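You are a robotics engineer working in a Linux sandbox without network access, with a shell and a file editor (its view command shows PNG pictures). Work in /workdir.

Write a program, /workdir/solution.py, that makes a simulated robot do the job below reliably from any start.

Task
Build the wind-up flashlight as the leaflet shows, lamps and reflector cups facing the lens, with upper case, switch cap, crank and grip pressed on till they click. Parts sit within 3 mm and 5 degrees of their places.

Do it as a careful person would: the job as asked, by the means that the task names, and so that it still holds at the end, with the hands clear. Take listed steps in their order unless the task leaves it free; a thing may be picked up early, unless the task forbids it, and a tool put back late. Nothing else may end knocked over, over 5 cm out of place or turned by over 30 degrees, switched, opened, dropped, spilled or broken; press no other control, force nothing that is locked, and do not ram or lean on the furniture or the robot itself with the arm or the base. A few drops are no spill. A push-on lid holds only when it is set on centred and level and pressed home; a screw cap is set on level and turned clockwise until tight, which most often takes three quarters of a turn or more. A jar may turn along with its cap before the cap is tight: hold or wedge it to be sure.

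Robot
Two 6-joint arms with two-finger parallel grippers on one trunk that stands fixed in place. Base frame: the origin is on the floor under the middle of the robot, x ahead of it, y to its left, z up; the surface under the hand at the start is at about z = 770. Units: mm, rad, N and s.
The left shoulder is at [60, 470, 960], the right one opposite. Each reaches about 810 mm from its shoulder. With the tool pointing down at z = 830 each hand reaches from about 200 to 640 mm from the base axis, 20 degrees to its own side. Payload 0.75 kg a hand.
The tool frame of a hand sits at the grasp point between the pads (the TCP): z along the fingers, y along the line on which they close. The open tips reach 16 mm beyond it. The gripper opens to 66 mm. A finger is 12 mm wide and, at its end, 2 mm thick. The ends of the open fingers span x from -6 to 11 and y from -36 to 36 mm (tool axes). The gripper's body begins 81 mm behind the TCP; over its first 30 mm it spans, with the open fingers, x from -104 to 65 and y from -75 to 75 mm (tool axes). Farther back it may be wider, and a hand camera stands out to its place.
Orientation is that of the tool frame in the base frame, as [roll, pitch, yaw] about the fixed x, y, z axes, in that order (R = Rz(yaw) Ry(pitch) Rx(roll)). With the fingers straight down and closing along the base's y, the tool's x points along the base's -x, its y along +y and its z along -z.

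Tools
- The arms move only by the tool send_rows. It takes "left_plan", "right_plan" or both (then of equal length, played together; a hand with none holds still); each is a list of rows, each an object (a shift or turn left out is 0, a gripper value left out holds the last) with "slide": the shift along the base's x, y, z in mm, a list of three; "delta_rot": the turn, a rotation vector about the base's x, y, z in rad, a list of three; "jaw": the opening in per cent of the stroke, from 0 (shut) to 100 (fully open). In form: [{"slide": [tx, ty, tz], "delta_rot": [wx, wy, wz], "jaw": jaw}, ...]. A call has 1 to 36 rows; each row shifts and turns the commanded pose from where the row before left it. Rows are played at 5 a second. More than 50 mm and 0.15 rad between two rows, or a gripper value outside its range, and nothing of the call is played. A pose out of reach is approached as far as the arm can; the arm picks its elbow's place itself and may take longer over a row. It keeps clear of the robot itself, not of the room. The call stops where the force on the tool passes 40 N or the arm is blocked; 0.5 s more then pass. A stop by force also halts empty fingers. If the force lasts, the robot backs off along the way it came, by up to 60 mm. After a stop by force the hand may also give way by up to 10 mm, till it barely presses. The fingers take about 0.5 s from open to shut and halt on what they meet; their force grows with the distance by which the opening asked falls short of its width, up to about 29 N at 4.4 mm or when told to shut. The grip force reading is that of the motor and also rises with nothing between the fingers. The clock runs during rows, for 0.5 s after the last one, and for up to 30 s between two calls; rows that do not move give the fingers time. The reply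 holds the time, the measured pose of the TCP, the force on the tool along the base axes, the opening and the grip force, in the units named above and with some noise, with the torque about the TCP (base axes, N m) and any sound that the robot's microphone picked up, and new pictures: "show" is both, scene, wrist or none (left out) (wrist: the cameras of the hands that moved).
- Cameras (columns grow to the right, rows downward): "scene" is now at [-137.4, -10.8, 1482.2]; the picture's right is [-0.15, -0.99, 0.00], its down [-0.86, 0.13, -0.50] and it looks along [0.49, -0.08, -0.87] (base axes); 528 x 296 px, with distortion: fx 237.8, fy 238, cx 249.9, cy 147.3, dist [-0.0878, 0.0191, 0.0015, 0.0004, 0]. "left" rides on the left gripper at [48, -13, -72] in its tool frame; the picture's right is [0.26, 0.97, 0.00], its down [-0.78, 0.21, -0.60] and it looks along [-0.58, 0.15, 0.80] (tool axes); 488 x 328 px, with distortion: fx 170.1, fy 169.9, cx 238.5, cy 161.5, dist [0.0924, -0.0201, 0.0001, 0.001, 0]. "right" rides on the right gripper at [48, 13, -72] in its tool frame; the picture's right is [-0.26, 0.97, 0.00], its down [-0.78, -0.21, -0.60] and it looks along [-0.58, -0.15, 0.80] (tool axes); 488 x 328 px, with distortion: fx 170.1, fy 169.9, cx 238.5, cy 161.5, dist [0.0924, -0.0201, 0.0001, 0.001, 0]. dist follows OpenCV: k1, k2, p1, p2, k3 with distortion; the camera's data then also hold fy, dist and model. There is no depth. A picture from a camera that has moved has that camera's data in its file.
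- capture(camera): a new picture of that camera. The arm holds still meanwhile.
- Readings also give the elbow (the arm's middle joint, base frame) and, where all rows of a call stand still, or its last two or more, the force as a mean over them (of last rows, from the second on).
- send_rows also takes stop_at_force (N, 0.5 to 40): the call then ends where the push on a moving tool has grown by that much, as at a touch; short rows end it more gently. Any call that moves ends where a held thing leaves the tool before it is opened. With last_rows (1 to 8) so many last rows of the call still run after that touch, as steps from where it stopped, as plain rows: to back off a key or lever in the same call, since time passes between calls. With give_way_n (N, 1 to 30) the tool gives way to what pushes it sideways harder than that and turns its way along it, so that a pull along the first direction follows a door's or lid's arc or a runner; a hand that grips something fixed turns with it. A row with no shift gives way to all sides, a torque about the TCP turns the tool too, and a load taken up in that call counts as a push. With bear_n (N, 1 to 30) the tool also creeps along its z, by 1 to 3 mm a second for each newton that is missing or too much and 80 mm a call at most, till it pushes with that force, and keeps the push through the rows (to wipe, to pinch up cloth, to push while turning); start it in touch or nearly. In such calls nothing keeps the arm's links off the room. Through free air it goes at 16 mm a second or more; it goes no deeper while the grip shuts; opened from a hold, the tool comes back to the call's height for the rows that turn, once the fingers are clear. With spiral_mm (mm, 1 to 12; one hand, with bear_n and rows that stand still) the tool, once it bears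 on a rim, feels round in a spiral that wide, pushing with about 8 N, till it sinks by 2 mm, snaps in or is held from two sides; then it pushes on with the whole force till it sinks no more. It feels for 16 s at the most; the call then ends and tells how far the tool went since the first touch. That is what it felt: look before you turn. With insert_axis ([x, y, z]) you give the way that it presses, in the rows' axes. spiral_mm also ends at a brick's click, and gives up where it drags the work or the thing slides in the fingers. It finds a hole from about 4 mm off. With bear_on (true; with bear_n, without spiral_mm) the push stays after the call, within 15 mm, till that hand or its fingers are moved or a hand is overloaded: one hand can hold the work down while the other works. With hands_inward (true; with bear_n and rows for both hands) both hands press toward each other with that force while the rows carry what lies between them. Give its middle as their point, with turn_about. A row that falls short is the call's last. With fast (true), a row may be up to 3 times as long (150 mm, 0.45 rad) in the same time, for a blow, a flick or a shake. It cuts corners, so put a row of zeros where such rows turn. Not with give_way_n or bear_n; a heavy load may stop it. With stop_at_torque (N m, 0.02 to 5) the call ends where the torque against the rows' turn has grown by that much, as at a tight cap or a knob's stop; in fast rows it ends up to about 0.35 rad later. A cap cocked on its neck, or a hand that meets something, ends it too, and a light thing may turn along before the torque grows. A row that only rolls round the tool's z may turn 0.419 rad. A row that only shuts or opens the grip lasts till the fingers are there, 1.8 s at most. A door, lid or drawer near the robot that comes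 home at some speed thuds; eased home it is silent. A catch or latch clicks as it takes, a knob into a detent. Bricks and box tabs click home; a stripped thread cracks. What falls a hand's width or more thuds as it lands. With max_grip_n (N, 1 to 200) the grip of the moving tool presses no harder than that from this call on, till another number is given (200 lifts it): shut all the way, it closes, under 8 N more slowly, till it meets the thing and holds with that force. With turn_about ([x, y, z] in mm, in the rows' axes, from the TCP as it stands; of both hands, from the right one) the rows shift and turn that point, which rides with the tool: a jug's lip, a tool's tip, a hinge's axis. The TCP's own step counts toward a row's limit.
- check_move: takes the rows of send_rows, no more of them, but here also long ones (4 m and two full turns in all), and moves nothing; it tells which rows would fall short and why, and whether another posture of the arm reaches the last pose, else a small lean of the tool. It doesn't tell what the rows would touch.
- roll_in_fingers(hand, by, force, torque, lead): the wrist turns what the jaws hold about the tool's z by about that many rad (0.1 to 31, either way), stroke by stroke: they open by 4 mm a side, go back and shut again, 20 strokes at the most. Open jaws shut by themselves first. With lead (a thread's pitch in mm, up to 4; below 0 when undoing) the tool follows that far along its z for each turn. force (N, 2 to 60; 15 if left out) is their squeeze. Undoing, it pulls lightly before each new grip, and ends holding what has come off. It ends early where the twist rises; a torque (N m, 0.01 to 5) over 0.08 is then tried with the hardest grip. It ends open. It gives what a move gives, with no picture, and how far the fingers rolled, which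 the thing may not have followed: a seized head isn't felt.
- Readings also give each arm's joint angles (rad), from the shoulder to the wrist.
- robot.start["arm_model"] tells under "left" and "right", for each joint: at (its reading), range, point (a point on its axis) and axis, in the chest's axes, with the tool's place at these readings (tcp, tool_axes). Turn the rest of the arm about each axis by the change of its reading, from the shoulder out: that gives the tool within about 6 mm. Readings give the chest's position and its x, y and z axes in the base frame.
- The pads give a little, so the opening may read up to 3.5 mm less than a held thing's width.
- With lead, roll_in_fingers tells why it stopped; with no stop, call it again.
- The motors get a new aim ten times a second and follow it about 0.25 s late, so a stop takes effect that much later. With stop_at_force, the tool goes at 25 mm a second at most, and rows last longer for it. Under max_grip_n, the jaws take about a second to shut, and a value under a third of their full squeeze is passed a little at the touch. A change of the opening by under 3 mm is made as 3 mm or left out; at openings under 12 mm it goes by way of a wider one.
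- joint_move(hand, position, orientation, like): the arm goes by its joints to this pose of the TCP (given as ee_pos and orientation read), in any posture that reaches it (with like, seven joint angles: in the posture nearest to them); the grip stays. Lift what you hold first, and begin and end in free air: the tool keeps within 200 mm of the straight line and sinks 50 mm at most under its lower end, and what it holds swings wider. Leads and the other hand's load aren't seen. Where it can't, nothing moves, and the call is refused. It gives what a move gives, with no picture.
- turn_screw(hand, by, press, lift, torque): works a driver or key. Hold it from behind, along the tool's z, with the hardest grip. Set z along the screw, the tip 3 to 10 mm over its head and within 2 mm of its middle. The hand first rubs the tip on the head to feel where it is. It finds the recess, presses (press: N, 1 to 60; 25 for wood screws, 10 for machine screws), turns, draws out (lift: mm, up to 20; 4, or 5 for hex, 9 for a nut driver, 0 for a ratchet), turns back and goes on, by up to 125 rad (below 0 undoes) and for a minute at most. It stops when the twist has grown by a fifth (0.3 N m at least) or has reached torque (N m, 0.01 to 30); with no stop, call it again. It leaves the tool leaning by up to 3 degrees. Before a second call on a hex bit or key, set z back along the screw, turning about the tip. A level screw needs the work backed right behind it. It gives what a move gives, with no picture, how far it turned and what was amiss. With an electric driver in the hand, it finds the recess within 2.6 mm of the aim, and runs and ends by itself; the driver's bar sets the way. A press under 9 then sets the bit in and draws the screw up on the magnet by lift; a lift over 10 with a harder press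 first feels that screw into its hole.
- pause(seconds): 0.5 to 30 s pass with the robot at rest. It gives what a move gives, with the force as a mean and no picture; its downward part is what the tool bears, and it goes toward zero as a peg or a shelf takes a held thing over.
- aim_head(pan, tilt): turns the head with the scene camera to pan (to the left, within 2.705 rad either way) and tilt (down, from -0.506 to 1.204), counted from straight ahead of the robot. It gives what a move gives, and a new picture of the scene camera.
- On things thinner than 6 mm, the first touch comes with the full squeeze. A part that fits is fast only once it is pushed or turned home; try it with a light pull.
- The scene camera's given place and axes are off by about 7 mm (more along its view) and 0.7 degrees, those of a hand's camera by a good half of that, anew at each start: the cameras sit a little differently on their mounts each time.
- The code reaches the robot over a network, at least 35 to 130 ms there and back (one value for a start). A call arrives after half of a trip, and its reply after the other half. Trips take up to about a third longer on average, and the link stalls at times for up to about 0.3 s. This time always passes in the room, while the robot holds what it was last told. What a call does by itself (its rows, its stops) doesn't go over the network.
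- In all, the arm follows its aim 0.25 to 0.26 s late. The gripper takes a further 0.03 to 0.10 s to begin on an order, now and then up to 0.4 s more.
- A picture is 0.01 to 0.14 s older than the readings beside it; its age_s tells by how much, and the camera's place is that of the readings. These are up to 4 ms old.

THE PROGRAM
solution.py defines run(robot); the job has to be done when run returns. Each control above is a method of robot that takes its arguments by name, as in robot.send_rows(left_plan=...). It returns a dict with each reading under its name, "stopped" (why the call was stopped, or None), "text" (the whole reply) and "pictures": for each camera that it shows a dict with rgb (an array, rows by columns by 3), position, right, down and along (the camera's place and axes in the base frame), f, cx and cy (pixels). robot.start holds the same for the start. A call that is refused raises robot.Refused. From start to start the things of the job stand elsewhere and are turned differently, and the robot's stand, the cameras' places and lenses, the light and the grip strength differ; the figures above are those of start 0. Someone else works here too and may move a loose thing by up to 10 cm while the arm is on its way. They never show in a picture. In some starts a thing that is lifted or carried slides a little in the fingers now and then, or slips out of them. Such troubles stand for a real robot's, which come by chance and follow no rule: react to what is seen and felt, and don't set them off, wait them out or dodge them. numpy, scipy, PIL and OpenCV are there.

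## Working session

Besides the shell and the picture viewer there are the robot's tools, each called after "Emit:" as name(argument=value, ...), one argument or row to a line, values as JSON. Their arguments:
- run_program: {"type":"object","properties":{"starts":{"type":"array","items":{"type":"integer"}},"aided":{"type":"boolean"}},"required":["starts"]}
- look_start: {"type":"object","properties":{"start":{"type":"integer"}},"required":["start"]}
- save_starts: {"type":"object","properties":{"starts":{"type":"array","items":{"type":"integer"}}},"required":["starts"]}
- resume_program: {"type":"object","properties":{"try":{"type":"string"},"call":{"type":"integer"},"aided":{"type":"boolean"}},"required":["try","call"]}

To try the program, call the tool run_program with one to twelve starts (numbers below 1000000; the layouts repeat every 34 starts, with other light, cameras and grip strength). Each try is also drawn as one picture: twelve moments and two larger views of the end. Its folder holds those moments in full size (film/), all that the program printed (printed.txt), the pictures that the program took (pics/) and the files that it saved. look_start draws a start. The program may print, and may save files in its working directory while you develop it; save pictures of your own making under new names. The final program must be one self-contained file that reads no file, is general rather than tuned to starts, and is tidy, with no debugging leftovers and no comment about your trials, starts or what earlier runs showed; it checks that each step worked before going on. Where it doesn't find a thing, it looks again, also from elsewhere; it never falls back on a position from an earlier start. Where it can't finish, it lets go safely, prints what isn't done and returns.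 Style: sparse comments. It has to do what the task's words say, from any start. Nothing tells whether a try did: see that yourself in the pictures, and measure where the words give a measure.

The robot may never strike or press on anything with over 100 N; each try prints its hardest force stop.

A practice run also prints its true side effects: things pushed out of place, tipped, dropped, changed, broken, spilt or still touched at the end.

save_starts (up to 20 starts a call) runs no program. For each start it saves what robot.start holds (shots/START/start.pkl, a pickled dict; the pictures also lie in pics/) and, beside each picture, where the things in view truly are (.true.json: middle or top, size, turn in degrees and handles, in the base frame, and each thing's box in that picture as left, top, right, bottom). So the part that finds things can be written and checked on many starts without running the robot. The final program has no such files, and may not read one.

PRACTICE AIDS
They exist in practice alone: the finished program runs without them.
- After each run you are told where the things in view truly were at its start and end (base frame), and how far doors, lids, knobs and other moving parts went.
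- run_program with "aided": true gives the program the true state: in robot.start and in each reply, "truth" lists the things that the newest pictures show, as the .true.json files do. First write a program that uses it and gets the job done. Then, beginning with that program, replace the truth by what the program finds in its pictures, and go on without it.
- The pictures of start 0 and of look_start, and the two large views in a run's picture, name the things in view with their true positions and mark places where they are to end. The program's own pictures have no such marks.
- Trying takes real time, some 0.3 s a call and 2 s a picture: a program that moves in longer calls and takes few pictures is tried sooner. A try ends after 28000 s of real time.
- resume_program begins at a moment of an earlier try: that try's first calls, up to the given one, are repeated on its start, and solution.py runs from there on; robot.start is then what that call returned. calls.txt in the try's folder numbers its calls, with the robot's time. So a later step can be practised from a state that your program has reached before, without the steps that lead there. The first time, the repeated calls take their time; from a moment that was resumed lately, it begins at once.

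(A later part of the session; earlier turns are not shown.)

```bash
cd /workdir; cat src/a_geom.py src/b_shape.py src/c_view.py
```

```text
from copy import copy, deepcopy

import cv2
import numpy as np
from scipy.linalg import block_diag
from scipy.spatial.transform import Rotation

DEG = np.pi / 180
EX, EY, EZ = np.eye(3)


# ---------------------------------------------------------------- geometry

def norm(v):
    return float(np.linalg.norm(v))


def unit(v):
    v = np.asarray(v, float)
    return v / (np.linalg.norm(v, axis=-1, keepdims=True) + 1e-12)


def rot(w):
    return cv2.Rodrigues(np.asarray(w, float))[0]


def rotvec(R):
    return Rotation.from_matrix(R).as_rotvec()


def frame(R=None, p=(0, 0, 0)):
    T = np.eye(4)
    if R is not None:
        T[:3, :3] = R
    T[:3, 3] = p
    return T


def shift(x=0.0, y=0.0, z=0.0):
    return frame(None, (x, y, z))


def turn(w):
    return frame(rot(w))


def inv(T):
    return frame(T[:3, :3].T, -T[:3, :3].T @ T[:3, 3])


def apply(T, X):
    return np.asarray(X, float) @ T[:3, :3].T + T[:3, 3]


def nudge(T, x):
    """T shifted by x[:3] and turned by x[3:] about its own origin, in outer axes."""
    return frame(rot(x[3:]) @ T[:3, :3], T[:3, 3] + x[:3])


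def gap(A, B):
    """The nudge that takes B to A."""
    return np.r_[A[:3, 3] - B[:3, 3], rotvec(A[:3, :3] @ B[:3, :3].T)]


def align(a, b):
    """The shortest rotation that takes direction a to b."""
    a, b = unit(a), unit(b)
    axis = np.cross(a, b)
    if norm(axis) < 1e-9:
        axis = np.cross(a, EX if abs(a[0]) < 0.9 else EY)
    return rot(unit(axis) * np.arccos(np.clip(a @ b, -1, 1)))


def angle(a, b):
    return float(np.arccos(np.clip(unit(a) @ unit(b), -1, 1)))


def wrap(a):
    return (a + np.pi) % (2 * np.pi) - np.pi


# ---------------------------------------------------------------- solid models

CORNERS = np.array([[x, y, z] for z in (0, 1) for y in (0, 1) for x in (0, 1)])
BLOCK_EDGES = np.array([(i, i + k) for k in (1, 2, 4) for i in range(8) if not i & k])
BLOCK_FACES = np.array([(0, 2, 6, 4), (1, 3, 7, 5), (0, 1, 5, 4), (2, 3, 7, 6), (0, 1, 3, 2), (4, 5, 7, 6)])
(VOID, TABLE, MAT, WOOD, ORANGE, STEEL, BRASS, GREEN, WHITE, YELLOW, RED, CYAN, BLACK, GREY, GLASS,
 HOLE, FINGER, MIRROR) = range(18)


def box(x, y, z, stuff):
    span = np.array([sorted(x), sorted(y), sorted(z)], float)
    return dict(corners=span[np.arange(3), CORNERS], stuff=stuff)


def rod(radius, z, stuff, at=(0, 0), bore=0.0, axes=None):
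    """A cylinder or tube from z[0] to z[1] along the third of axes."""
    axes = np.eye(3) if axes is None else axes
    return dict(radius=radius, bore=bore, half=abs(z[1] - z[0]) / 2, stuff=stuff, axes=axes,
                centre=axes @ [at[0], at[1], (z[0] + z[1]) / 2])


class Shape:
    """A union of six-sided blocks and cylinders that can be ray-cast and gives its edges."""

    def __init__(self, pieces, step=2.0):
        self.pieces = pieces
        blocks = [p for p in pieces if 'corners' in p]
        rods = [p for p in pieces if 'radius' in p]
        self.stuff = np.array([p['stuff'] for p in blocks + rods])
        self.corners = np.array([p['corners'] for p in blocks]).reshape(-1, 8, 3)
        quad = self.corners[:, BLOCK_FACES]
        normal = unit(np.cross(quad[:, :, 2] - quad[:, :, 0], quad[:, :, 3] - quad[:, :, 1]))
        middle = quad.mean(2)
        outward = ((middle - self.corners.mean(1, keepdims=True)) * normal).sum(-1, keepdims=True)
        self.normal = normal * np.sign(outward)
        self.offset = (self.normal * middle).sum(-1)
        self.radius, self.bore, self.half = (np.array([p[k] for p in rods], float) for k in ('radius', 'bore', 'half'))
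        self.centre = np.array([p['centre'] for p in rods]).reshape(-1, 3)
        self.axes = np.array([p['axes'] for p in rods]).reshape(-1, 3, 3)
        self.points, self.tangents = self.fixed_edges(step)

    def fixed_edges(self, step):
        points, tangents = [], []

        def along(length, least):
            n = max(least, int(length / step))
            return (np.arange(n)[:, None] + 0.5) / n

        for a, b in self.corners[:, BLOCK_EDGES].reshape(-1, 2, 3):
            t = along(norm(b - a), 1)
            points.append(a + t * (b - a))
            tangents.append(np.tile(unit(b - a), (len(t), 1)))
        for c, A, r0, r1, h in zip(self.centre, self.axes, self.radius, self.bore, self.half):
            for r, z in [(r, z) for r in (r0, r1) if r for z in (-h, h)]:
                t = 2 * np.pi * along(2 * np.pi * r, 12)
                points.append(c + r * (np.cos(t) * A[:, 0] + np.sin(t) * A[:, 1]) + z * A[:, 2])
                tangents.append(np.cos(t) * A[:, 1] - np.sin(t) * A[:, 0])
        self.runs = [along(2 * h, 1) * 2 - 1 for h in self.half]
        return np.vstack(points), np.vstack(tangents)

    def edges(self, eye):
        """Points and tangents of the sharp edges, and of the cylinders' outlines as seen from eye."""
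        points, tangents = [self.points], [self.tangents]
        for c, A, r, h, t in zip(self.centre, self.axes, self.radius, self.half, self.runs):
            e = (eye - c) @ A
            spread = np.arccos(min(1.0, r / (np.hypot(e[0], e[1]) + 1e-9)))
            for a in np.arctan2(e[1], e[0]) + np.array([spread, -spread]):
                points.append(c + A @ [r * np.cos(a), r * np.sin(a), 0] + t * h * A[:, 2])
                tangents.append(np.tile(A[:, 2], (len(t), 1)))
        return np.vstack(points), np.vstack(tangents)

    def distance(self, X):
        """About how far points are from the shape; below 0 inside it."""
        blocks = (np.einsum('pfi,ni->npf', self.normal, X) - self.offset).max(-1)
        local = np.einsum('npi,pij->npj', X[:, None] - self.centre, self.axes)
        rods = np.maximum(np.hypot(local[..., 0], local[..., 1]) - self.radius, np.abs(local[..., 2]) - self.half)
        return np.c_[blocks, rods].min(1)

    def cast(self, eye, rays):
        """For each ray: the parameter of its first hit (inf for none), the normal and the stuff there."""
        n = len(rays)
        every = np.arange(n)
        reach, normal, stuff = np.full(n, np.inf), np.zeros((n, 3)), np.zeros(n, int)
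        if len(self.corners):
            slope = (self.normal.transpose(1, 0, 2) @ rays.T).astype(np.float32)
            t = (self.offset - self.normal @ eye).T[..., None].astype(np.float32) / (slope + 1e-12)
            entries = np.where(slope < 0, t, -1e9)
            enter, leave = entries.max(0), np.where(slope < 0, 1e9, t).min(0)
            enter[(enter > leave) | (enter < 0)] = np.inf
            k = enter.argmin(0)
            reach, stuff = enter[k, every].astype(float), self.stuff[k]
            normal = self.normal[k, entries[:, k, every].argmax(0)]
        if len(self.radius):
            o = np.einsum('pi,pij->jp', eye - self.centre, self.axes)[..., None]
            d = self.axes.transpose(2, 0, 1) @ rays.T + 1e-12
            a = d[0] ** 2 + d[1] ** 2
            mid = -(o[0] * d[0] + o[1] * d[1]) / a
            rest = mid ** 2 - (o[0] ** 2 + o[1] ** 2) / a
            outer, inner = (np.sqrt(np.maximum(rest + r[:, None] ** 2 / a, 0)) for r in (self.radius, self.bore))
            level, thick = -o[2] / d[2], self.half[:, None] / np.abs(d[2])
            enter, leave = np.maximum(mid - outer, level - thick), np.minimum(mid + outer, level + thick)
            hollow = np.abs(enter - mid) < inner
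            enter = np.where(hollow, mid + inner, enter)
            enter[(enter >= leave) | (enter < 0)] = np.inf
            k = enter.argmin(0)
            i = every[enter[k, every] < reach]
            k = k[i]
            reach[i], stuff[i] = enter[k, i], self.stuff[len(self.corners) + k]
            local = (o[:, k, 0] + reach[i] * d[:, k, i]).T
            flat = reach[i] == (level - thick)[k, i]
            local = unit(np.where(flat[:, None], local * EZ, local * [1, 1, 0]))
            normal[i] = np.einsum('nij,nj->ni', self.axes[k], local * np.where(hollow[k, i], -1, 1)[:, None])
        return reach, normal, np.where(np.isfinite(reach), stuff, VOID)


def cast(bodies, rays):
    """First hits of rays from the origin on (shape, pose) pairs: depth, normal, stuff, index of the body."""
    n = len(rays)
    depth, normal, stuff, owner = np.full(n, 1e6), np.zeros((n, 3)), np.zeros(n, int), np.full(n, -1)
    for k, (shape, T) in enumerate(bodies):
        t, nrm, st = shape.cast(inv(T)[:3, 3], rays @ T[:3, :3])
        hit = t < depth
        depth[hit], normal[hit], stuff[hit], owner[hit] = t[hit], nrm[hit] @ T[:3, :3].T, st[hit], k
    return depth, normal, stuff, owner


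# ---------------------------------------------------------------- pictures and model fitting

# For each stuff: its two log colour ratios, their spread, and its range of log brightness against the mat's.
LOOKS = {TABLE: (0.07, -0.14, 0.06, -2.2, -0.1), MAT: (-0.22, 0.14, 0.055, -1.4, 0.3), WOOD: (0.2, -0.43, 0.08, -1.5, 0.5),
         ORANGE: (0.58, -0.85, 0.13, -1.5, 0.5), STEEL: (-0.03, 0.0, 0.16, -2.0, 0.7), BRASS: (0.18, -0.65, 0.15, -1.7, 0.5),
         GREEN: (-0.56, -0.48, 0.12, -1.8, 0.3), WHITE: (0.02, -0.08, 0.08, -0.7, 0.8), YELLOW: (0.1, -0.95, 0.15, -1.2, 0.6),
         RED: (0.92, -0.15, 0.12, -1.5, 0.4), CYAN: (-0.7, 0.2, 0.1, -1.3, 0.6), BLACK: (0.0, -0.03, 0.06, -2.6, 0.0),
         GREY: (0.01, -0.04, 0.06, -1.0, 0.7), GLASS: (-0.1, 0.02, 0.12, -0.9, 0.5), HOLE: (0.0, 0.0, 0.3, -3.0, 0.3),
         FINGER: (0.03, -0.09, 0.07, -2.6, -0.5), MIRROR: (-0.08, 0.0, 0.3, -2.5, 0.8)}
MAT_TONE = np.array([5.15, *LOOKS[MAT][:2]])


def tone(rgb):
    """Log brightness and two log colour ratios; shadows change only the first."""
    rgb = np.asarray(rgb, np.float32) + 12
    v = np.log(rgb)
    return np.stack([np.log((rgb[..., 0] + rgb[..., 1] + rgb[..., 2]) / 3), v[..., 0] - v[..., 1], v[..., 2] - v[..., 1]], -1)


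def likeness(tones, stuff):
    """From 0 to 1: how well tones suit a stuff, in any shade and somewhat paler or deeper."""
    u, v, width, dark, bright = LOOKS[stuff]
    light = tones[..., 0] - float(MAT_TONE[0])
    depth = np.clip((tones[..., 1] * u + tones[..., 2] * v) / (u * u + v * v + 1e-6), 0.6, 1.35)
    off = ((tones[..., 1] - depth * u) ** 2 + (tones[..., 2] - depth * v) ** 2) / width ** 2
    return np.exp(-0.5 * (off + ((light - np.clip(light, dark, bright)) / 0.2) ** 2))


def white_balance(picture):
    """Gains that bring the blue mat, which must be in the picture, to its usual colour."""
    tones = tone(cv2.blur(np.asarray(picture['rgb']), (3, 3)))
    blue = tones[(tones[..., 2] - tones[..., 1] > 0.16) & (tones[..., 1] < -0.08) & (tones[..., 2] > -0.08)]
    if len(blue) < 500:
        return None
    lit = blue[blue[:, 0] >= np.median(blue[:, 0])]
    off = MAT_TONE - np.median(lit, 0)
    return np.exp(1.08 * (np.array([off[1], 0, off[2]]) + off[0] - (off[1] + off[2]) / 3))


class View:
    """A picture without lens distortion. pose: the camera in the room; bodies: what rides with it."""
    ZOOM = 2
    maps = {}

    def __init__(self, picture, gains=1.0):
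        rgb = np.asarray(picture['rgb'], np.uint8)
        self.h, self.w = rgb.shape[:2]
        self.f = float(picture['f'])
        self.c = np.array([picture['cx'], picture['cy']]) - 0.5
        key = (self.f, *self.c, self.h, self.w)
        if key not in self.maps:
            K = np.array([[self.f, 0, self.c[0]], [0, picture.get('fy', self.f), self.c[1]], [0, 0, 1]])
            ideal = np.array([[self.f, 0, self.c[0]], [0, self.f, self.c[1]], [0, 0, 1 / self.ZOOM]]) * self.ZOOM
            mx, my = cv2.initUndistortRectifyMap(K, np.array(picture.get('dist', np.zeros(5)), float), None, ideal,
                                                 (self.w * self.ZOOM, self.h * self.ZOOM), cv2.CV_32FC1)
            inside = (mx > 1) & (mx < self.w - 2) & (my > 1) & (my < self.h - 2)
            self.maps[key] = mx, my, inside[::self.ZOOM, ::self.ZOOM]
        mx, my, self.inside = self.maps[key]
        self.fine = cv2.remap(rgb, mx, my, cv2.INTER_CUBIC, borderMode=cv2.BORDER_REPLICATE)
        self.gains = np.float32(gains)
        self.tones = tone(self.fine[::self.ZOOM, ::self.ZOOM] * self.gains)
        self.likenesses, self.slopes = {}, None
        axes = Rotation.from_matrix(np.array([picture[k] for k in ('right', 'down', 'along')]).T).as_matrix()
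        self.pose = frame(axes, picture['position'])
        self.bodies = []

    def pixel(self, P):
        return P[..., :2] / np.maximum(P[..., 2:], 1e-3) * self.f + self.c

    def see(self, X):
        return self.pixel(apply(inv(self.pose), X))

    def rays(self, uv):
        uv = np.asarray(uv, float)
        return np.concatenate([(uv - self.c) / self.f, np.ones(uv.shape[:-1] + (1,))], -1)

    def on_plane(self, uv, z):
        d = self.rays(uv) @ self.pose[:3, :3].T
        return self.pose[:3, 3] + d * (z - self.pose[2, 3]) / np.minimum(d[..., 2:], -1e-3)

    def shows(self, uv):
        i = np.clip(np.rint(uv), 0, [self.w - 1, self.h - 1]).astype(int)
        return self.inside[i[..., 1], i[..., 0]] & (np.abs(i - uv).max(-1) < 1)

    def sample(self, uv):
        m = (np.asarray(uv) * self.ZOOM).astype(np.float32)
        return cv2.remap(self.fine, m, None, cv2.INTER_LINEAR, borderMode=cv2.BORDER_REPLICATE) * self.gains

    def like(self, stuff):
        if stuff not in self.likenesses:
            self.likenesses[stuff] = likeness(cv2.GaussianBlur(self.tones, (3, 3), 0.6), stuff).astype(np.float16)
        return self.likenesses[stuff]

    def suits(self, stuff, uv):
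        """The likeness at pixels uv, each row of them to its own stuff."""
        x, y = (np.clip(np.rint(uv[..., k]), 0, n - 1).astype(int) for k, n in enumerate((self.w, self.h)))
        result = np.ones(x.shape, np.float32)
        for s in set(stuff) - {VOID}:
            result[stuff == s] = self.like(s)[y[stuff == s], x[stuff == s]]
        return result


class Outline:
    """The edge points of a shape at pose T that a view shows, with the stuff on their two sides."""

    def __init__(self, view, shape, T, others=()):
        to_cam = inv(view.pose)
        C = to_cam @ T
        X, tangent = shape.edges(inv(C)[:3, 3])
        P = apply(C, X)
        index = np.flatnonzero((P[:, 2] > 20) & view.shows(view.pixel(P)))
        P, tangent = P[index], tangent[index] @ C[:3, :3].T
        uv = view.pixel(P)
        run = tangent[:, :2] - P[:, :2] / P[:, 2:] * tangent[:, 2:]
        normal = unit(run) @ [[0, 1], [-1, 0]]
        bodies = [(shape, C)] + [(s, to_cam @ S) for s, S in others] + view.bodies
        sides = np.array([-0.12, 0.12])[:, None, None] * normal + uv
        depth, facing, stuff, owner = (a.reshape((2, len(uv)) + a.shape[1:])
                                       for a in cast(bodies, view.rays(sides.reshape(-1, 2))))
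        on = (np.abs(depth - P[:, 2]) < 0.018 * P[:, 2]) & (owner == 0)
        step = np.abs(depth[0] - depth[1]) > 0.02 * P[:, 2]
        real = (stuff[0] != stuff[1]) | step | ((facing[0] * facing[1]).sum(-1) < 0.7)
        keep = on.any(0) & real & (depth.min(0) > 0.982 * P[:, 2]) & (np.linalg.norm(run, axis=1) > 0.25)
        flip = ~on[0]
        normal[flip] *= -1
        stuff = np.where(flip, stuff[::-1], stuff)
        self.view = view
        self.index, self.uv, self.normal = index[keep], uv[keep], normal[keep]
        self.X = X[self.index]
        self.inner, self.outer = stuff[:, keep]
        self.border = self.inner != self.outer
        self.length = (np.linalg.norm(run, axis=1) * view.f / P[:, 2])[keep]
        if view.bodies and len(self.uv):
            near = self.uv + np.array([-2.0, 2.0])[:, None, None] * self.normal
            depth, _, stuff, _ = cast(view.bodies, view.rays(near.reshape(-1, 2)))
            hidden = (stuff == FINGER).reshape(2, -1) & (depth.reshape(2, -1) < P[keep, 2] + 3)
            self.only(~hidden.any(0) | (self.inner == FINGER))

    def only(self, keep):
        for k in ('index', 'uv', 'normal', 'X', 'inner', 'outer', 'border', 'length'):
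            setattr(self, k, getattr(self, k)[keep])
        return self

    def agreement(self, uv):
        """How well the colours beside places uv (a row for each point) suit the point's two sides."""
        out = 1.5 * self.normal[:, None]
        inner, outer = self.view.suits(self.inner, uv - out), self.view.suits(self.outer, uv + out)
        return (0.2 + 0.8 * inner) * (0.35 + 0.65 * outer)

    def search(self, uv, reach):
        """Where the picture's edges lie along the normals from uv: offsets, and strengths from 0 to 1."""
        t = np.arange(-reach - 2, reach + 2.01, 0.5)
        line = uv[:, None] + t[:, None] * self.normal[:, None]
        aside = (self.normal @ [[0, 1], [-1, 0]])[:, None] * 0.9
        rgb = sum(self.view.sample(line + s * aside) for s in (-1, 0, 1)) / 3
        change = tone(rgb)
        change = change[:, 3:] - change[:, :-3]
        colour = np.where(self.border, 2.5, 1.0)[:, None]
        power = np.sqrt(change[..., 0] ** 2 + colour ** 2 * (change[..., 1:] ** 2).sum(-1))
        sharp = np.linalg.norm(rgb[:, 3:] - rgb[:, :-3], axis=-1)
        t = (t[3:] + t[:-3])[1:-1] / 2
        mid = sharp[:, 1:-1]
        peak = (mid >= sharp[:, :-2]) & (mid > sharp[:, 2:])
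        power = np.maximum(power[:, 1:-1], np.maximum(power[:, 2:], power[:, :-2]))
        strength = np.where(peak, power ** 2 / (power ** 2 + 0.15 ** 2), 0)
        strength = strength * self.agreement(uv[:, None] + t[:, None] * self.normal[:, None])
        merit = strength * np.sqrt(power) * np.exp(-0.5 * (t / (0.6 * reach + 0.3)) ** 2)
        k = merit.argmax(1)
        i = np.arange(len(k))
        a, b, c = sharp[i, k], sharp[i, k + 1], sharp[i, k + 2]
        return t[k] + 0.25 * np.clip((c - a) / (2 * b - a - c + 1e-6), -1, 1), strength[i, k]


def spread(shift_mm, turn_deg, axes=None):
    """The information matrix of a pose that is known to these sigmas, along the given axes."""
    sigma = np.r_[np.ones(3) * shift_mm, np.ones(3) * turn_deg * DEG]
    A = np.kron(np.eye(2), np.eye(3) if axes is None else axes)
    return A @ np.diag(sigma ** -2.0) @ A.T


def edge_rows(outline, T):
    """Pixel places of an outline's points for the pose T, and their change along the normals with a nudge."""
    view = outline.view
    W = apply(T, outline.X)
    P = apply(inv(view.pose), W)
    n = outline.normal
    g = np.c_[n, -(n * P[:, :2]).sum(1) / P[:, 2]] * view.f / P[:, 2:] @ view.pose[:3, :3].T
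    return view.pixel(P), np.c_[g, np.cross(W - T[:3, 3], g)]


class Fit:
    """Refines the pose of a shape so that its edges lie on those in the views, where bright things bloom a little."""

    def __init__(self, views, shape, T, info, others=(), reaches=(5, 3, 2, 1.5), prior=None, trust=0.3, bloom=0.4):
        prior = T if prior is None else prior
        self.info, self.score, self.count = info, 0.0, 0
        drawn, outlines = None, []
        for reach in reaches:
            if drawn is None or norm(gap(T, drawn) * [1, 1, 1, 25, 25, 25]) > 1.0:
                drawn = T
                outlines = [o for o in (Outline(v, shape, T, others) for v in views) if len(o.uv) > 3]
            if not outlines:
                break
            rows, offsets, strengths = [], [], []
            for o in outlines:
                uv, J = edge_rows(o, T)
                offset, strength = o.search(uv, reach)
                rows.append(J)
                offsets.append(offset)
                strengths.append(strength)
            J, offset, strength = np.vstack(rows), np.concatenate(offsets), np.concatenate(strengths)
            worth = np.concatenate([np.where(o.border, 1.0, 0.4) * np.minimum(o.length, 1.5) for o in outlines])
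            J = np.c_[J, np.concatenate([o.border for o in outlines])]
            known = block_diag(info, bloom ** -2.0)
            x, away = np.zeros(7), np.r_[gap(T, prior), 0]
            for width in np.array([1.0, 0.6, 0.4, 0.3, 0.25]) * reach:
                w = trust * worth * strength / (1 + ((offset - J @ x) / width) ** 2) ** 2 / (0.35 + 0.25 * reach) ** 2
                H = known + J.T @ (w[:, None] * J)
                x = np.linalg.solve(H, J.T @ (w * offset) - known @ away)
            self.info, self.bloom = H[:6, :6] - np.outer(H[6, :6], H[6, :6]) / H[6, 6], x[6]
            T = nudge(T, x[:6])
            self.miss = offset - J @ x
            self.hits = strength * np.exp(-0.5 * (self.miss / 0.6) ** 2)
            self.count, self.score = float(worth.sum()), float(worth @ self.hits / worth.sum())
        self.T, self.outlines = T, outlines
        self.sigma = np.sqrt(np.diag(np.linalg.inv(self.info)))


def slide(outline, radius, step=1.5, count=1):
    """The best shifts of an outline across its picture, as (score, shift in pixels)."""
    view = outline.view
    if view.slopes is None:
        t = cv2.GaussianBlur(view.tones, (0, 0), 0.8) * np.float32([1, 2.5, 2.5])
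        gx, gy = (cv2.Sobel(t, -1, 1 - k, k, scale=0.25) for k in (0, 1))
        xx, xy, yy = ((a * b).sum(-1) for a, b in ((gx, gx), (gx, gy), (gy, gy)))
        turns = [(np.float32(np.cos(a)), np.float32(np.sin(a))) for a in np.arange(8) * np.pi / 8]
        power = np.sqrt(np.abs([xx * c * c + 2 * xy * c * s + yy * s * s for c, s in turns]))
        power = np.maximum(power - 0.5 * np.roll(power, 4, 0), 0)
        view.slopes = (power / (power + 0.15) * view.inside).astype(np.float16)
    outline = copy(outline).only(np.linspace(0, len(outline.uv) - 1, min(len(outline.uv), 150)).astype(int))
    bins = np.rint(np.arctan2(outline.normal[:, 1], outline.normal[:, 0]) * 8 / np.pi).astype(int) % 8
    t = np.arange(-radius, radius + 0.01, step)
    uv = (outline.uv[:, None] + np.stack(np.meshgrid(t, t), -1).reshape(-1, 2)).astype(np.float32)
    x, y = (np.clip(np.rint(uv[..., k]), 0, n - 1).astype(int) for k, n in enumerate((view.w, view.h)))
    worth = np.where(outline.border, 1.0, 0.3)
    score = (worth / worth.sum()) @ (view.slopes[bins[:, None], y, x] * outline.agreement(uv))
    score = score.reshape(len(t), len(t)).astype(np.float32)
    peaks = np.argwhere(score >= cv2.dilate(score, np.ones((3, 3))))
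    best = sorted(peaks, key=lambda p: -score[p[0], p[1]])[:count]
    return [(float(score[i, j]), np.array([t[j], t[i]])) for i, j in best]


def hunt(views, shape, T, info, others=(), tries=1, prior=None):
    """A fit from a rough pose: it starts from several likely poses, each slid to where it suits a view best."""
    doubt = np.linalg.inv(info)
    draws = np.random.default_rng(0).multivariate_normal(np.zeros(6), doubt, tries)
    draws[0] = 0
    starts = []
    for k, x in enumerate(draws):
        S = nudge(T, x)
        outline = Outline(views[k % len(views)], shape, S, others)
        if len(outline.uv) < 8:
            continue
        middle = apply(S, outline.X.mean(0))
        to_cam = inv(outline.view.pose)
        P = apply(to_cam, middle)
        H = np.c_[np.eye(2), -P[:2] / P[2]] * outline.view.f / P[2] @ to_cam[:3, :3]
        H = H @ np.c_[np.eye(3), np.cross(np.eye(3), middle - S[:3, 3]).T]
        blur = H @ doubt @ H.T
        radius = np.clip(3 * np.sqrt(np.linalg.eigvalsh(blur)[-1]), 3, 60)
        centre = -H @ x
        outline.uv = outline.uv + centre
        score, d = slide(outline, radius, max(1.5, radius / 16))[0]
        starts.append((score, nudge(S, doubt @ H.T @ np.linalg.solve(blur, d + centre))))
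    starts = [S for _, S in sorted(starts, key=lambda s: -s[0])[:(tries + 3) // 4]] or [T]
    fits = [Fit(views, shape, S, info, others, (6, 4, 3, 2, 1.5), T if prior is None else prior) for S in starts]
    return max(fits, key=lambda f: f.score)
```

```bash
cd /workdir; cat src/d_models.py src/e_kinematics.py
```

```text
# ---------------------------------------------------------------- the hand and the bench

def fingers(width):
    sections = [(16, -4.4, 5.3, 0, 1.5), (-6, -12.4, 9.4, 2.2, 11.9), (-40, -24.9, 17.5, 5.6, 23.1),
                (-44, -25, 24, 6, 25), (-70, -25, 27, 8, 28)]
    return [dict(stuff=FINGER, corners=np.array([[s[1 + i], side * (width / 2 + s[3 + j]), s[0]]
                                                 for s in pair for j in (0, 1) for i in (0, 1)]))
            for pair in zip(sections, sections[1:]) for side in (-1, 1)]


def skin(pieces, step):
    """Points all over the faces of blocks."""
    points = []
    for a, b, c, d in np.array([p['corners'] for p in pieces])[:, BLOCK_FACES].reshape(-1, 4, 3):
        u, v = (np.linspace(0, 1, int(max(norm(e), norm(f)) / step) + 2) for e, f in ((b - a, c - d), (d - a, c - b)))
        u, v = (w.reshape(-1, 1) for w in np.meshgrid(u, v))
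        points.append((a + u * (b - a)) * (1 - v) + (d + u * (c - d)) * v)
    return np.unique(np.vstack(points).round(1), axis=0)


TIPS = np.vstack([skin(fingers(0)[1:2], 4.0), skin(fingers(0)[3:8:2], 18.0)])
BODY = skin([box((-30, 40), (-62, 62), (-70, -112), VOID), box((20, 65), (-30, 30), (-70, -112), VOID),
             box((-104, 0), (-24, 24), (-108, -152), VOID), box((-35, 35), (-35, 35), (-112, -230), VOID)], 32.0)


def finger_points(width):
    one = TIPS + [0, width / 2, 0]
    return np.vstack([one, one * [1, -1, 1]])


# The bench has its origin under the middle of the lower case, on the mat; x points to the lens.
MAT_X, MAT_Y, MAT_THICK, TABLE_Z = (-279.5, 279.5), (-170, 49.5), 9.0, 770.0
FLOOR, WALL = 3.2, 19.4
POSTS = [(-32, 17.1, 24.2), (-8, 21.8, 28.7), (18.1, 26.3, 33.1)]
HOLDERS = 135, 195


def lower_case():
    pieces = [box((-75, 75), (-28, 28), (0, FLOOR), ORANGE), box((-75, -72), (-28, 28), (0, WALL), ORANGE),
              rod(14.2, (FLOOR, 8.3), ORANGE, (-52, 0), 12.4)]
    for s in (-1, 1):
        pieces += [box((-75, 75), (s * 28, s * 25), (0, WALL), ORANGE), rod(9.5, (FLOOR, 8.3), ORANGE, (34.1, s * 15.2), 7.9)]
        pieces += [box(x, (s * 20.7, s * 27), (FLOOR, 17.6), ORANGE) for x in ((46.3, 48.3), (52.3, 54.3), (67.3, 69.2), (73.2, 75))]
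    for x, shoulder_z, top in POSTS:
        pieces += [rod(3.5, (FLOOR, shoulder_z), ORANGE, (x, 0)), rod(1.3, (shoulder_z, top), STEEL, (x, 0))]
    return pieces


def fixtures():
    pieces = [box(MAT_X, MAT_Y, (-MAT_THICK, 0), MAT), box((138.5, 146.5), (-122, -98), (0, 7.8), WOOD)]
    for s in (-1, 1):
        pieces += [box((s * 75.9, s * 83.8), (-36.8, 36.8), (0, 6.3), WOOD)]
        pieces += [box((s * 20, s * 83.8), (t * 28.9, t * 36.8), (0, 6.3), WOOD) for t in (-1, 1)]
        pieces += [box((x + s * 1.9, x + s * 7), (-20, 20), (0, 8.5), WOOD) for x in HOLDERS]
    return pieces


BENCH = Shape(fixtures() + lower_case(), 3.0)
TABLE_TOP = Shape([box((-900, 900), (-300, 600), (-40, -MAT_THICK), TABLE)], 1000)
I4 = np.eye(4)


# ---------------------------------------------------------------- the parts

def hold(at, width, cost=0.0, across=EY, pitch=(-60, 60), depth=3):
    """A family of grasps round a point: the fingers close along across and come in at any pitch about it."""
    poses = []
    for a in np.arange(pitch[0], pitch[1] + 1, 7.5) * DEG:
        z = rot(unit(across) * a) @ -EZ
        for y in unit(across), -unit(across):
            R = np.c_[np.cross(y, z), y, z]
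            poses.append((frame(R, at - R @ (PAD - EZ * depth)), width, cost))
    return poses


class Kind:
    """A sort of part, with its origin under its middle as built and x toward the lens.

    entry: how far above its seat it begins to engage; ups: what points up when it rests on a flat top."""

    def __init__(self, colour, pieces, holds, entry, ups, spins=False, flips=(), clicks=False):
        self.colour, self.entry, self.spins, self.clicks = colour, entry, spins, clicks
        self.shape, self.ups = Shape(pieces, 1.5), unit(ups)
        low, high = self.shape.points.min(0), self.shape.points.max(0)
        self.middle, self.size = (low + high) / 2, high - low
        self.radius = np.linalg.norm(self.shape.points - self.middle, axis=1).max()
        flips = [I4] + [shift(*self.middle) @ turn(axis * np.pi) @ shift(*-self.middle) for axis in flips]
        self.turns = np.array([F @ turn(EZ * a) for F in flips for a in np.arange(0, 360, 10 if spins else 360) * DEG])
        holds = [h for h in sum(holds, []) if self.shape.distance(apply(h[0], finger_points(h[1] + 3))).min() > 1.2]
        self.grasps, self.widths, self.costs = map(np.array, zip(*holds))


def gear(colour, radius, hub, height):
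    pieces = [rod(radius, (0, 3.3), colour, bore=1.6), rod(hub, (3.3, height), colour, bore=1.6 * (colour != RED))]
    holds = [hold((0, 0, z), 2 * hub, cost) for z, cost in ((min(height - 4.5, 13), 0), (height - 2, 0.7))]
    holds.append(hold((0, 0, 1.6), 2 * radius, 3, pitch=(-180, 175)))
    return Kind(colour, pieces, holds, 7.5, [EZ, -EZ, (3.3 - height, 0, hub - radius)], spins=True)


def plate(colour, half, pieces, flips, stuff=None):
    holds = [hold((0, 0, z), 48, cost, pitch=(-90, 90)) for z, cost in ((25, 0.6), (28, 1.0))]
    holds += [hold((0, y, z), 2 * half, cost + abs(y) / 30, EX) for y in (-14, 0, 14) for z, cost in ((24, 0), (28, 0.5))]
    pieces = [box((-half, half), (-24, 24), (0, 31), stuff or colour)] + pieces
    return Kind(colour, pieces, holds, 14.4, [EZ, EX, -EX, EY], flips=flips)


def peg(colour, pieces, width, heights, entry, **more):
    holds = [hold((0, 0, z), width, cost, pitch=pitch) for z, cost, pitch in heights]
    return Kind(colour, pieces, holds, entry, [EZ, EX, -EZ], spins=True, **more)


PAD = np.array([0.45, 0, 16])
LAMPS, SIDEWAYS = (-15, 0, 15), np.c_[EY, EZ, EX]
ABOVE, BELOW, ANY = (-90, 90), (90, 270), (-180, 175)
DYNAMO = Kind(STEEL, [rod(12, (0, 13), STEEL), rod(4.3, (13, 24), BRASS)],
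              [hold((0, 0, 10), 24, 0, pitch=ANY), hold((0, 0, 12), 24, 0.6), hold((0, 0, 18.5), 8.6, 0.5), hold((0, 0, 21), 8.6, 1)],
              5.1, [EZ, EX], spins=True)
CELL = peg(GREEN, [rod(7.5, (0, 21), GREEN)], 15, [(15, 0, ABOVE), (17.5, 0.4, ABOVE), (20, 1.2, ABOVE)], 5.1, flips=[EY])
BOARD = plate(GREEN, 1.5, [box((1.5, 1.7), (y - 3.3, y + 3.3), (12.2, 18.8), YELLOW) for y in LAMPS], [EX])
LENS = plate(GLASS, 1.5, [], [EX, EY, EZ])
REFLECTOR = plate(STEEL, 6, [rod(r, (s * 6, s * 6.05), HOLE, (y, 15.5), axes=SIDEWAYS)
                             for y in LAMPS for s, r in ((-1, 2.9), (1, 7))], [EX], MIRROR)
UPPER_CASE = Kind(BLACK, [box((-75, 75), (-28, 28), (16.2, 19.2), BLACK), box((-75, -72), (-28, 28), (0, 18.2), BLACK),
                          rod(6.25, (19.2, 19.25), HOLE, (18, 0)), rod(2, (19.2, 25.5), STEEL, (52, 0))]
                  + [box((-75, 75), (s * 28, s * 25), (0, 18.2), BLACK) for s in (-1, 1)],
                  [hold((x, 0, 11), 56, (x / 35) ** 2) for x in (-40, -20, 0, 20, 40)], 16, [EZ, -EZ], clicks=True)
CAP = peg(CYAN, [rod(7, (0, 9), CYAN), rod(2.5, (-0.05, 0), HOLE)], 14,
          [(5.5, 0, ABOVE), (7.5, 0.4, ABOVE), (3.5, 0, BELOW), (1.5, 0.4, BELOW)], 6, clicks=True)
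GRIP = peg(BLACK, [rod(7.3, (0, 15.7), BLACK), rod(5.8, (15.7, 18), BLACK)], 14.6,
           [(9.5, 0, ANY), (12, 0.3, ABOVE)], 8.6, clicks=True)
CRANK = Kind(GREY, [rod(8.8, (0, 14.4), GREY, bore=4.9), rod(8.8, (12.4, 14.4), GREY),
                    box((-57.6, -6), (-4.3, 4.3), (7.8, 13.4), GREY), rod(2, (13.4, 22), STEEL, (-52.5, 0))],
             [hold((0, 0, 9), 17.6, abs(a) / 60, rot(EZ * a * DEG) @ EY, ANY) for a in (-35, -18, 0, 18, 35)]
             + [hold((-52.5, 0.4 * s, 18.6), 4, 2, EX, sorted((45 * s, 53 * s)), 0) for s in (-1, 1)] + [hold((0, 0, 1), 17.6, 2, EX, BELOW)],
             12.4, [(0.16, 0, 1), (0.078, 1, 0), (0.078, -1, 0), (-0.127, 0, -1)], clicks=True)
STEPS = [('dynamo', DYNAMO, (-52, 0, FLOOR)), ('first cell', CELL, (34.1, 15.2, FLOOR)), ('second cell', CELL, (34.1, -15.2, FLOOR)),
         ('small gear', gear(WHITE, 15.8, 5.8, 18), (-32, 0, 17.1)), ('middle gear', gear(YELLOW, 17.8, 5.8, 14), (-8, 0, 21.8)),
         ('drive gear', gear(RED, 19.6, 4.5, 25.5), (18.1, 0, 26.3)), ('lamp board', BOARD, (50.3, 0, FLOOR)),
         ('reflector', REFLECTOR, (60.8, 0, FLOOR)), ('lens', LENS, (71.25, 0, FLOOR)), ('upper case', UPPER_CASE, (0, 0, WALL)),
         ('crank', CRANK, (18.1, 0, 39.5)), ('switch cap', CAP, (52, 0, 39)), ('grip', GRIP, (-34.4, 0, 53.2))]


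# ---------------------------------------------------------------- kinematics

JOINTS = [0, 1, 3, 4, 5, 6]
LOWEST = np.array([-3.05, -1.81, 0.035, -3.05, -1.83, -3.05])
HIGHEST = np.array([3.05, 1.22, 3.10, 3.05, 2.19, 3.05])
ELBOW, FOREARM, HAND = np.array([59.6, 0, 300]), 300.0, 199.8
UPPER, KINK = norm(ELBOW), np.arctan2(ELBOW[0], ELBOW[2])
DOWN = np.diag([-1.0, 1, -1])


def shoulder(side):
    return np.array([60.0, -470 * side, 960])


def chain(side, q):
    """The frames of the six joints and of the tool, and the Jacobian. side: 1 right, -1 left."""
    axes = [EZ * side, EY, EY, EZ * side, EY, EZ * side]
    T, frames = shift(*shoulder(side)), []
    for axis, a, link in zip(axes, q, (0, ELBOW, 0, EZ * FOREARM, 0, EZ * HAND)):
        frames.append(T @ turn(axis * a))
        T = frames[-1] @ frame(None, link)
    frames = np.array(frames + [T])
    axes = np.einsum('nij,nj->ni', frames[:6, :3, :3], axes)
    return frames, np.c_[np.cross(axes, T[:3, 3] - frames[:6, :3, 3]), axes].T


def forward(side, q):
    return chain(side, q)[0][6]


def backward(side, T):
    """Joint angles for one or many tool poses, and the distances from the shoulder to the wrist."""
    R = T[..., :3, :3]
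    w = T[..., :3, 3] - HAND * R[..., 2] - shoulder(side)
    waist, out, far = np.arctan2(w[..., 1], w[..., 0]), np.hypot(w[..., 0], w[..., 1]), np.linalg.norm(w, axis=-1)
    span, line = np.minimum(far, 600), np.arctan2(out, w[..., 2])
    a, b = (line + s * np.arccos(np.clip((near ** 2 + span ** 2 - other ** 2) / (2 * near * span), -1, 1))
            for s, near, other in ((-1, UPPER, FOREARM), (1, FOREARM, UPPER)))
    c, s, cb, sb = np.cos(waist), np.sin(waist), np.cos(b), np.sin(b)
    M = np.moveaxis(np.array([[c * cb, s * cb, -sb], [-s, c, 0 * c], [c * sb, s * sb, cb]]), (0, 1), (-2, -1)) @ R
    q = [side * waist, a - KINK, b - a + KINK, side * np.arctan2(M[..., 1, 2], M[..., 0, 2]),
         np.arccos(np.clip(M[..., 2, 2], -1, 1)), side * np.arctan2(M[..., 2, 1], -M[..., 2, 0])]
    return np.stack(q, -1), far


def read_joints(name, reply):
    """The coarse joint readings, refined by the finer reading of the tool's place."""
    side = 1 if name == 'right' else -1
    q = np.array(reply[name + '_joint angles'])[JOINTS]
    frames, J = chain(side, q)
    T = frame(Rotation.from_euler('xyz', reply[name + '_orientation']).as_matrix(), reply[name + '_ee_pos'])
    w = np.repeat([0.07, 0.0012], 3) ** -2.0
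    return q + np.linalg.solve(J.T @ (w[:, None] * J) + np.eye(6) / 0.0005 ** 2, J.T @ (w * gap(T, frames[6])))


class Calibration:
    """What the readings of one arm miss, learnt from its pictures of the bench by a Kalman filter."""
    OFFSET, LOCAL, FLANGE, BASE = slice(0, 6), slice(6, 12), slice(12, 18), slice(18, 21)
    SIGMA = np.r_[0.02, 0.015, 0.015, [0.035] * 3, [0.001] * 3, [0.002] * 3, [0.5] * 3, [0.004] * 3, 12, 12, 1]

    def __init__(self, side):
        self.side, self.error, self.doubt = side, np.zeros(21), np.diag(self.SIGMA ** 2)
        self.error[self.FLANGE][:3] = 3.4, 0, -1.0
        self.last, self.room = None, I4

    def flange(self):
        return nudge(np.eye(4), self.error[self.FLANGE])

    def tool(self, q, about=None):
        """The true pose of the tool over the bench at readings q; with about, also how that point moves with the errors."""
        e = self.error
        frames, J = chain(self.side, q + e[self.OFFSET] + e[self.LOCAL])
        T = self.room @ shift(*e[self.BASE]) @ frames[6] @ self.flange()
        if about is None:
            return T
        H = np.c_[J, J, np.kron(np.eye(2), frames[6, :3, :3]), np.eye(6, 3)]
        H[:3] += np.cross(H[3:].T, apply(inv(self.room), about) - frames[6, :3, 3] - e[self.BASE]).T
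        return T, np.kron(np.eye(2), self.room[:3, :3]) @ H

    def rough_joints(self, T):
        q, far = backward(self.side, shift(*-self.error[self.BASE]) @ inv(self.room) @ T @ inv(self.flange()))
        return q - self.error[self.OFFSET], far

    def joints(self, T):
        q = self.rough_joints(T)[0]
        for _ in range(3):
            q = q + wrap(self.rough_joints(T)[0] - self.rough_joints(self.tool(q))[0])
        return q

    def expect(self, q, about):
        """The tool's pose at q and its covariance about a point. Local errors fade as the joints move."""
        if self.last is not None:
            keep = np.ones(21)
            keep[self.LOCAL] = np.exp(-np.abs(q - self.last) / 0.3 - norm(q - self.last) / 0.8 - 0.02)
            self.error *= keep
            self.doubt = self.doubt * np.outer(keep, keep) + np.diag((1 - keep ** 2) * self.SIGMA ** 2)
        self.last = q
        T, H = self.tool(q, about)
        return T, H @ self.doubt @ H.T + np.diag([0.15] * 3 + [0.001] * 3) ** 2

    def learn(self, q, about, T, doubt):
        """Takes in the tool's pose T at q with its covariance, as found by a fit that began with expect()."""
        for turn_no in range(2):
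            guess, H = self.tool(q, about)
            if not turn_no:
                before = H @ self.doubt @ H.T + np.diag([0.15] * 3 + [0.001] * 3) ** 2
                gain = self.doubt @ H.T @ np.linalg.inv(before)
            lever = shift(*apply(inv(T), about))
            self.error = self.error + gain @ gap(T @ lever, guess @ lever)
        self.doubt = self.doubt - gain @ (before - doubt) @ gain.T
```

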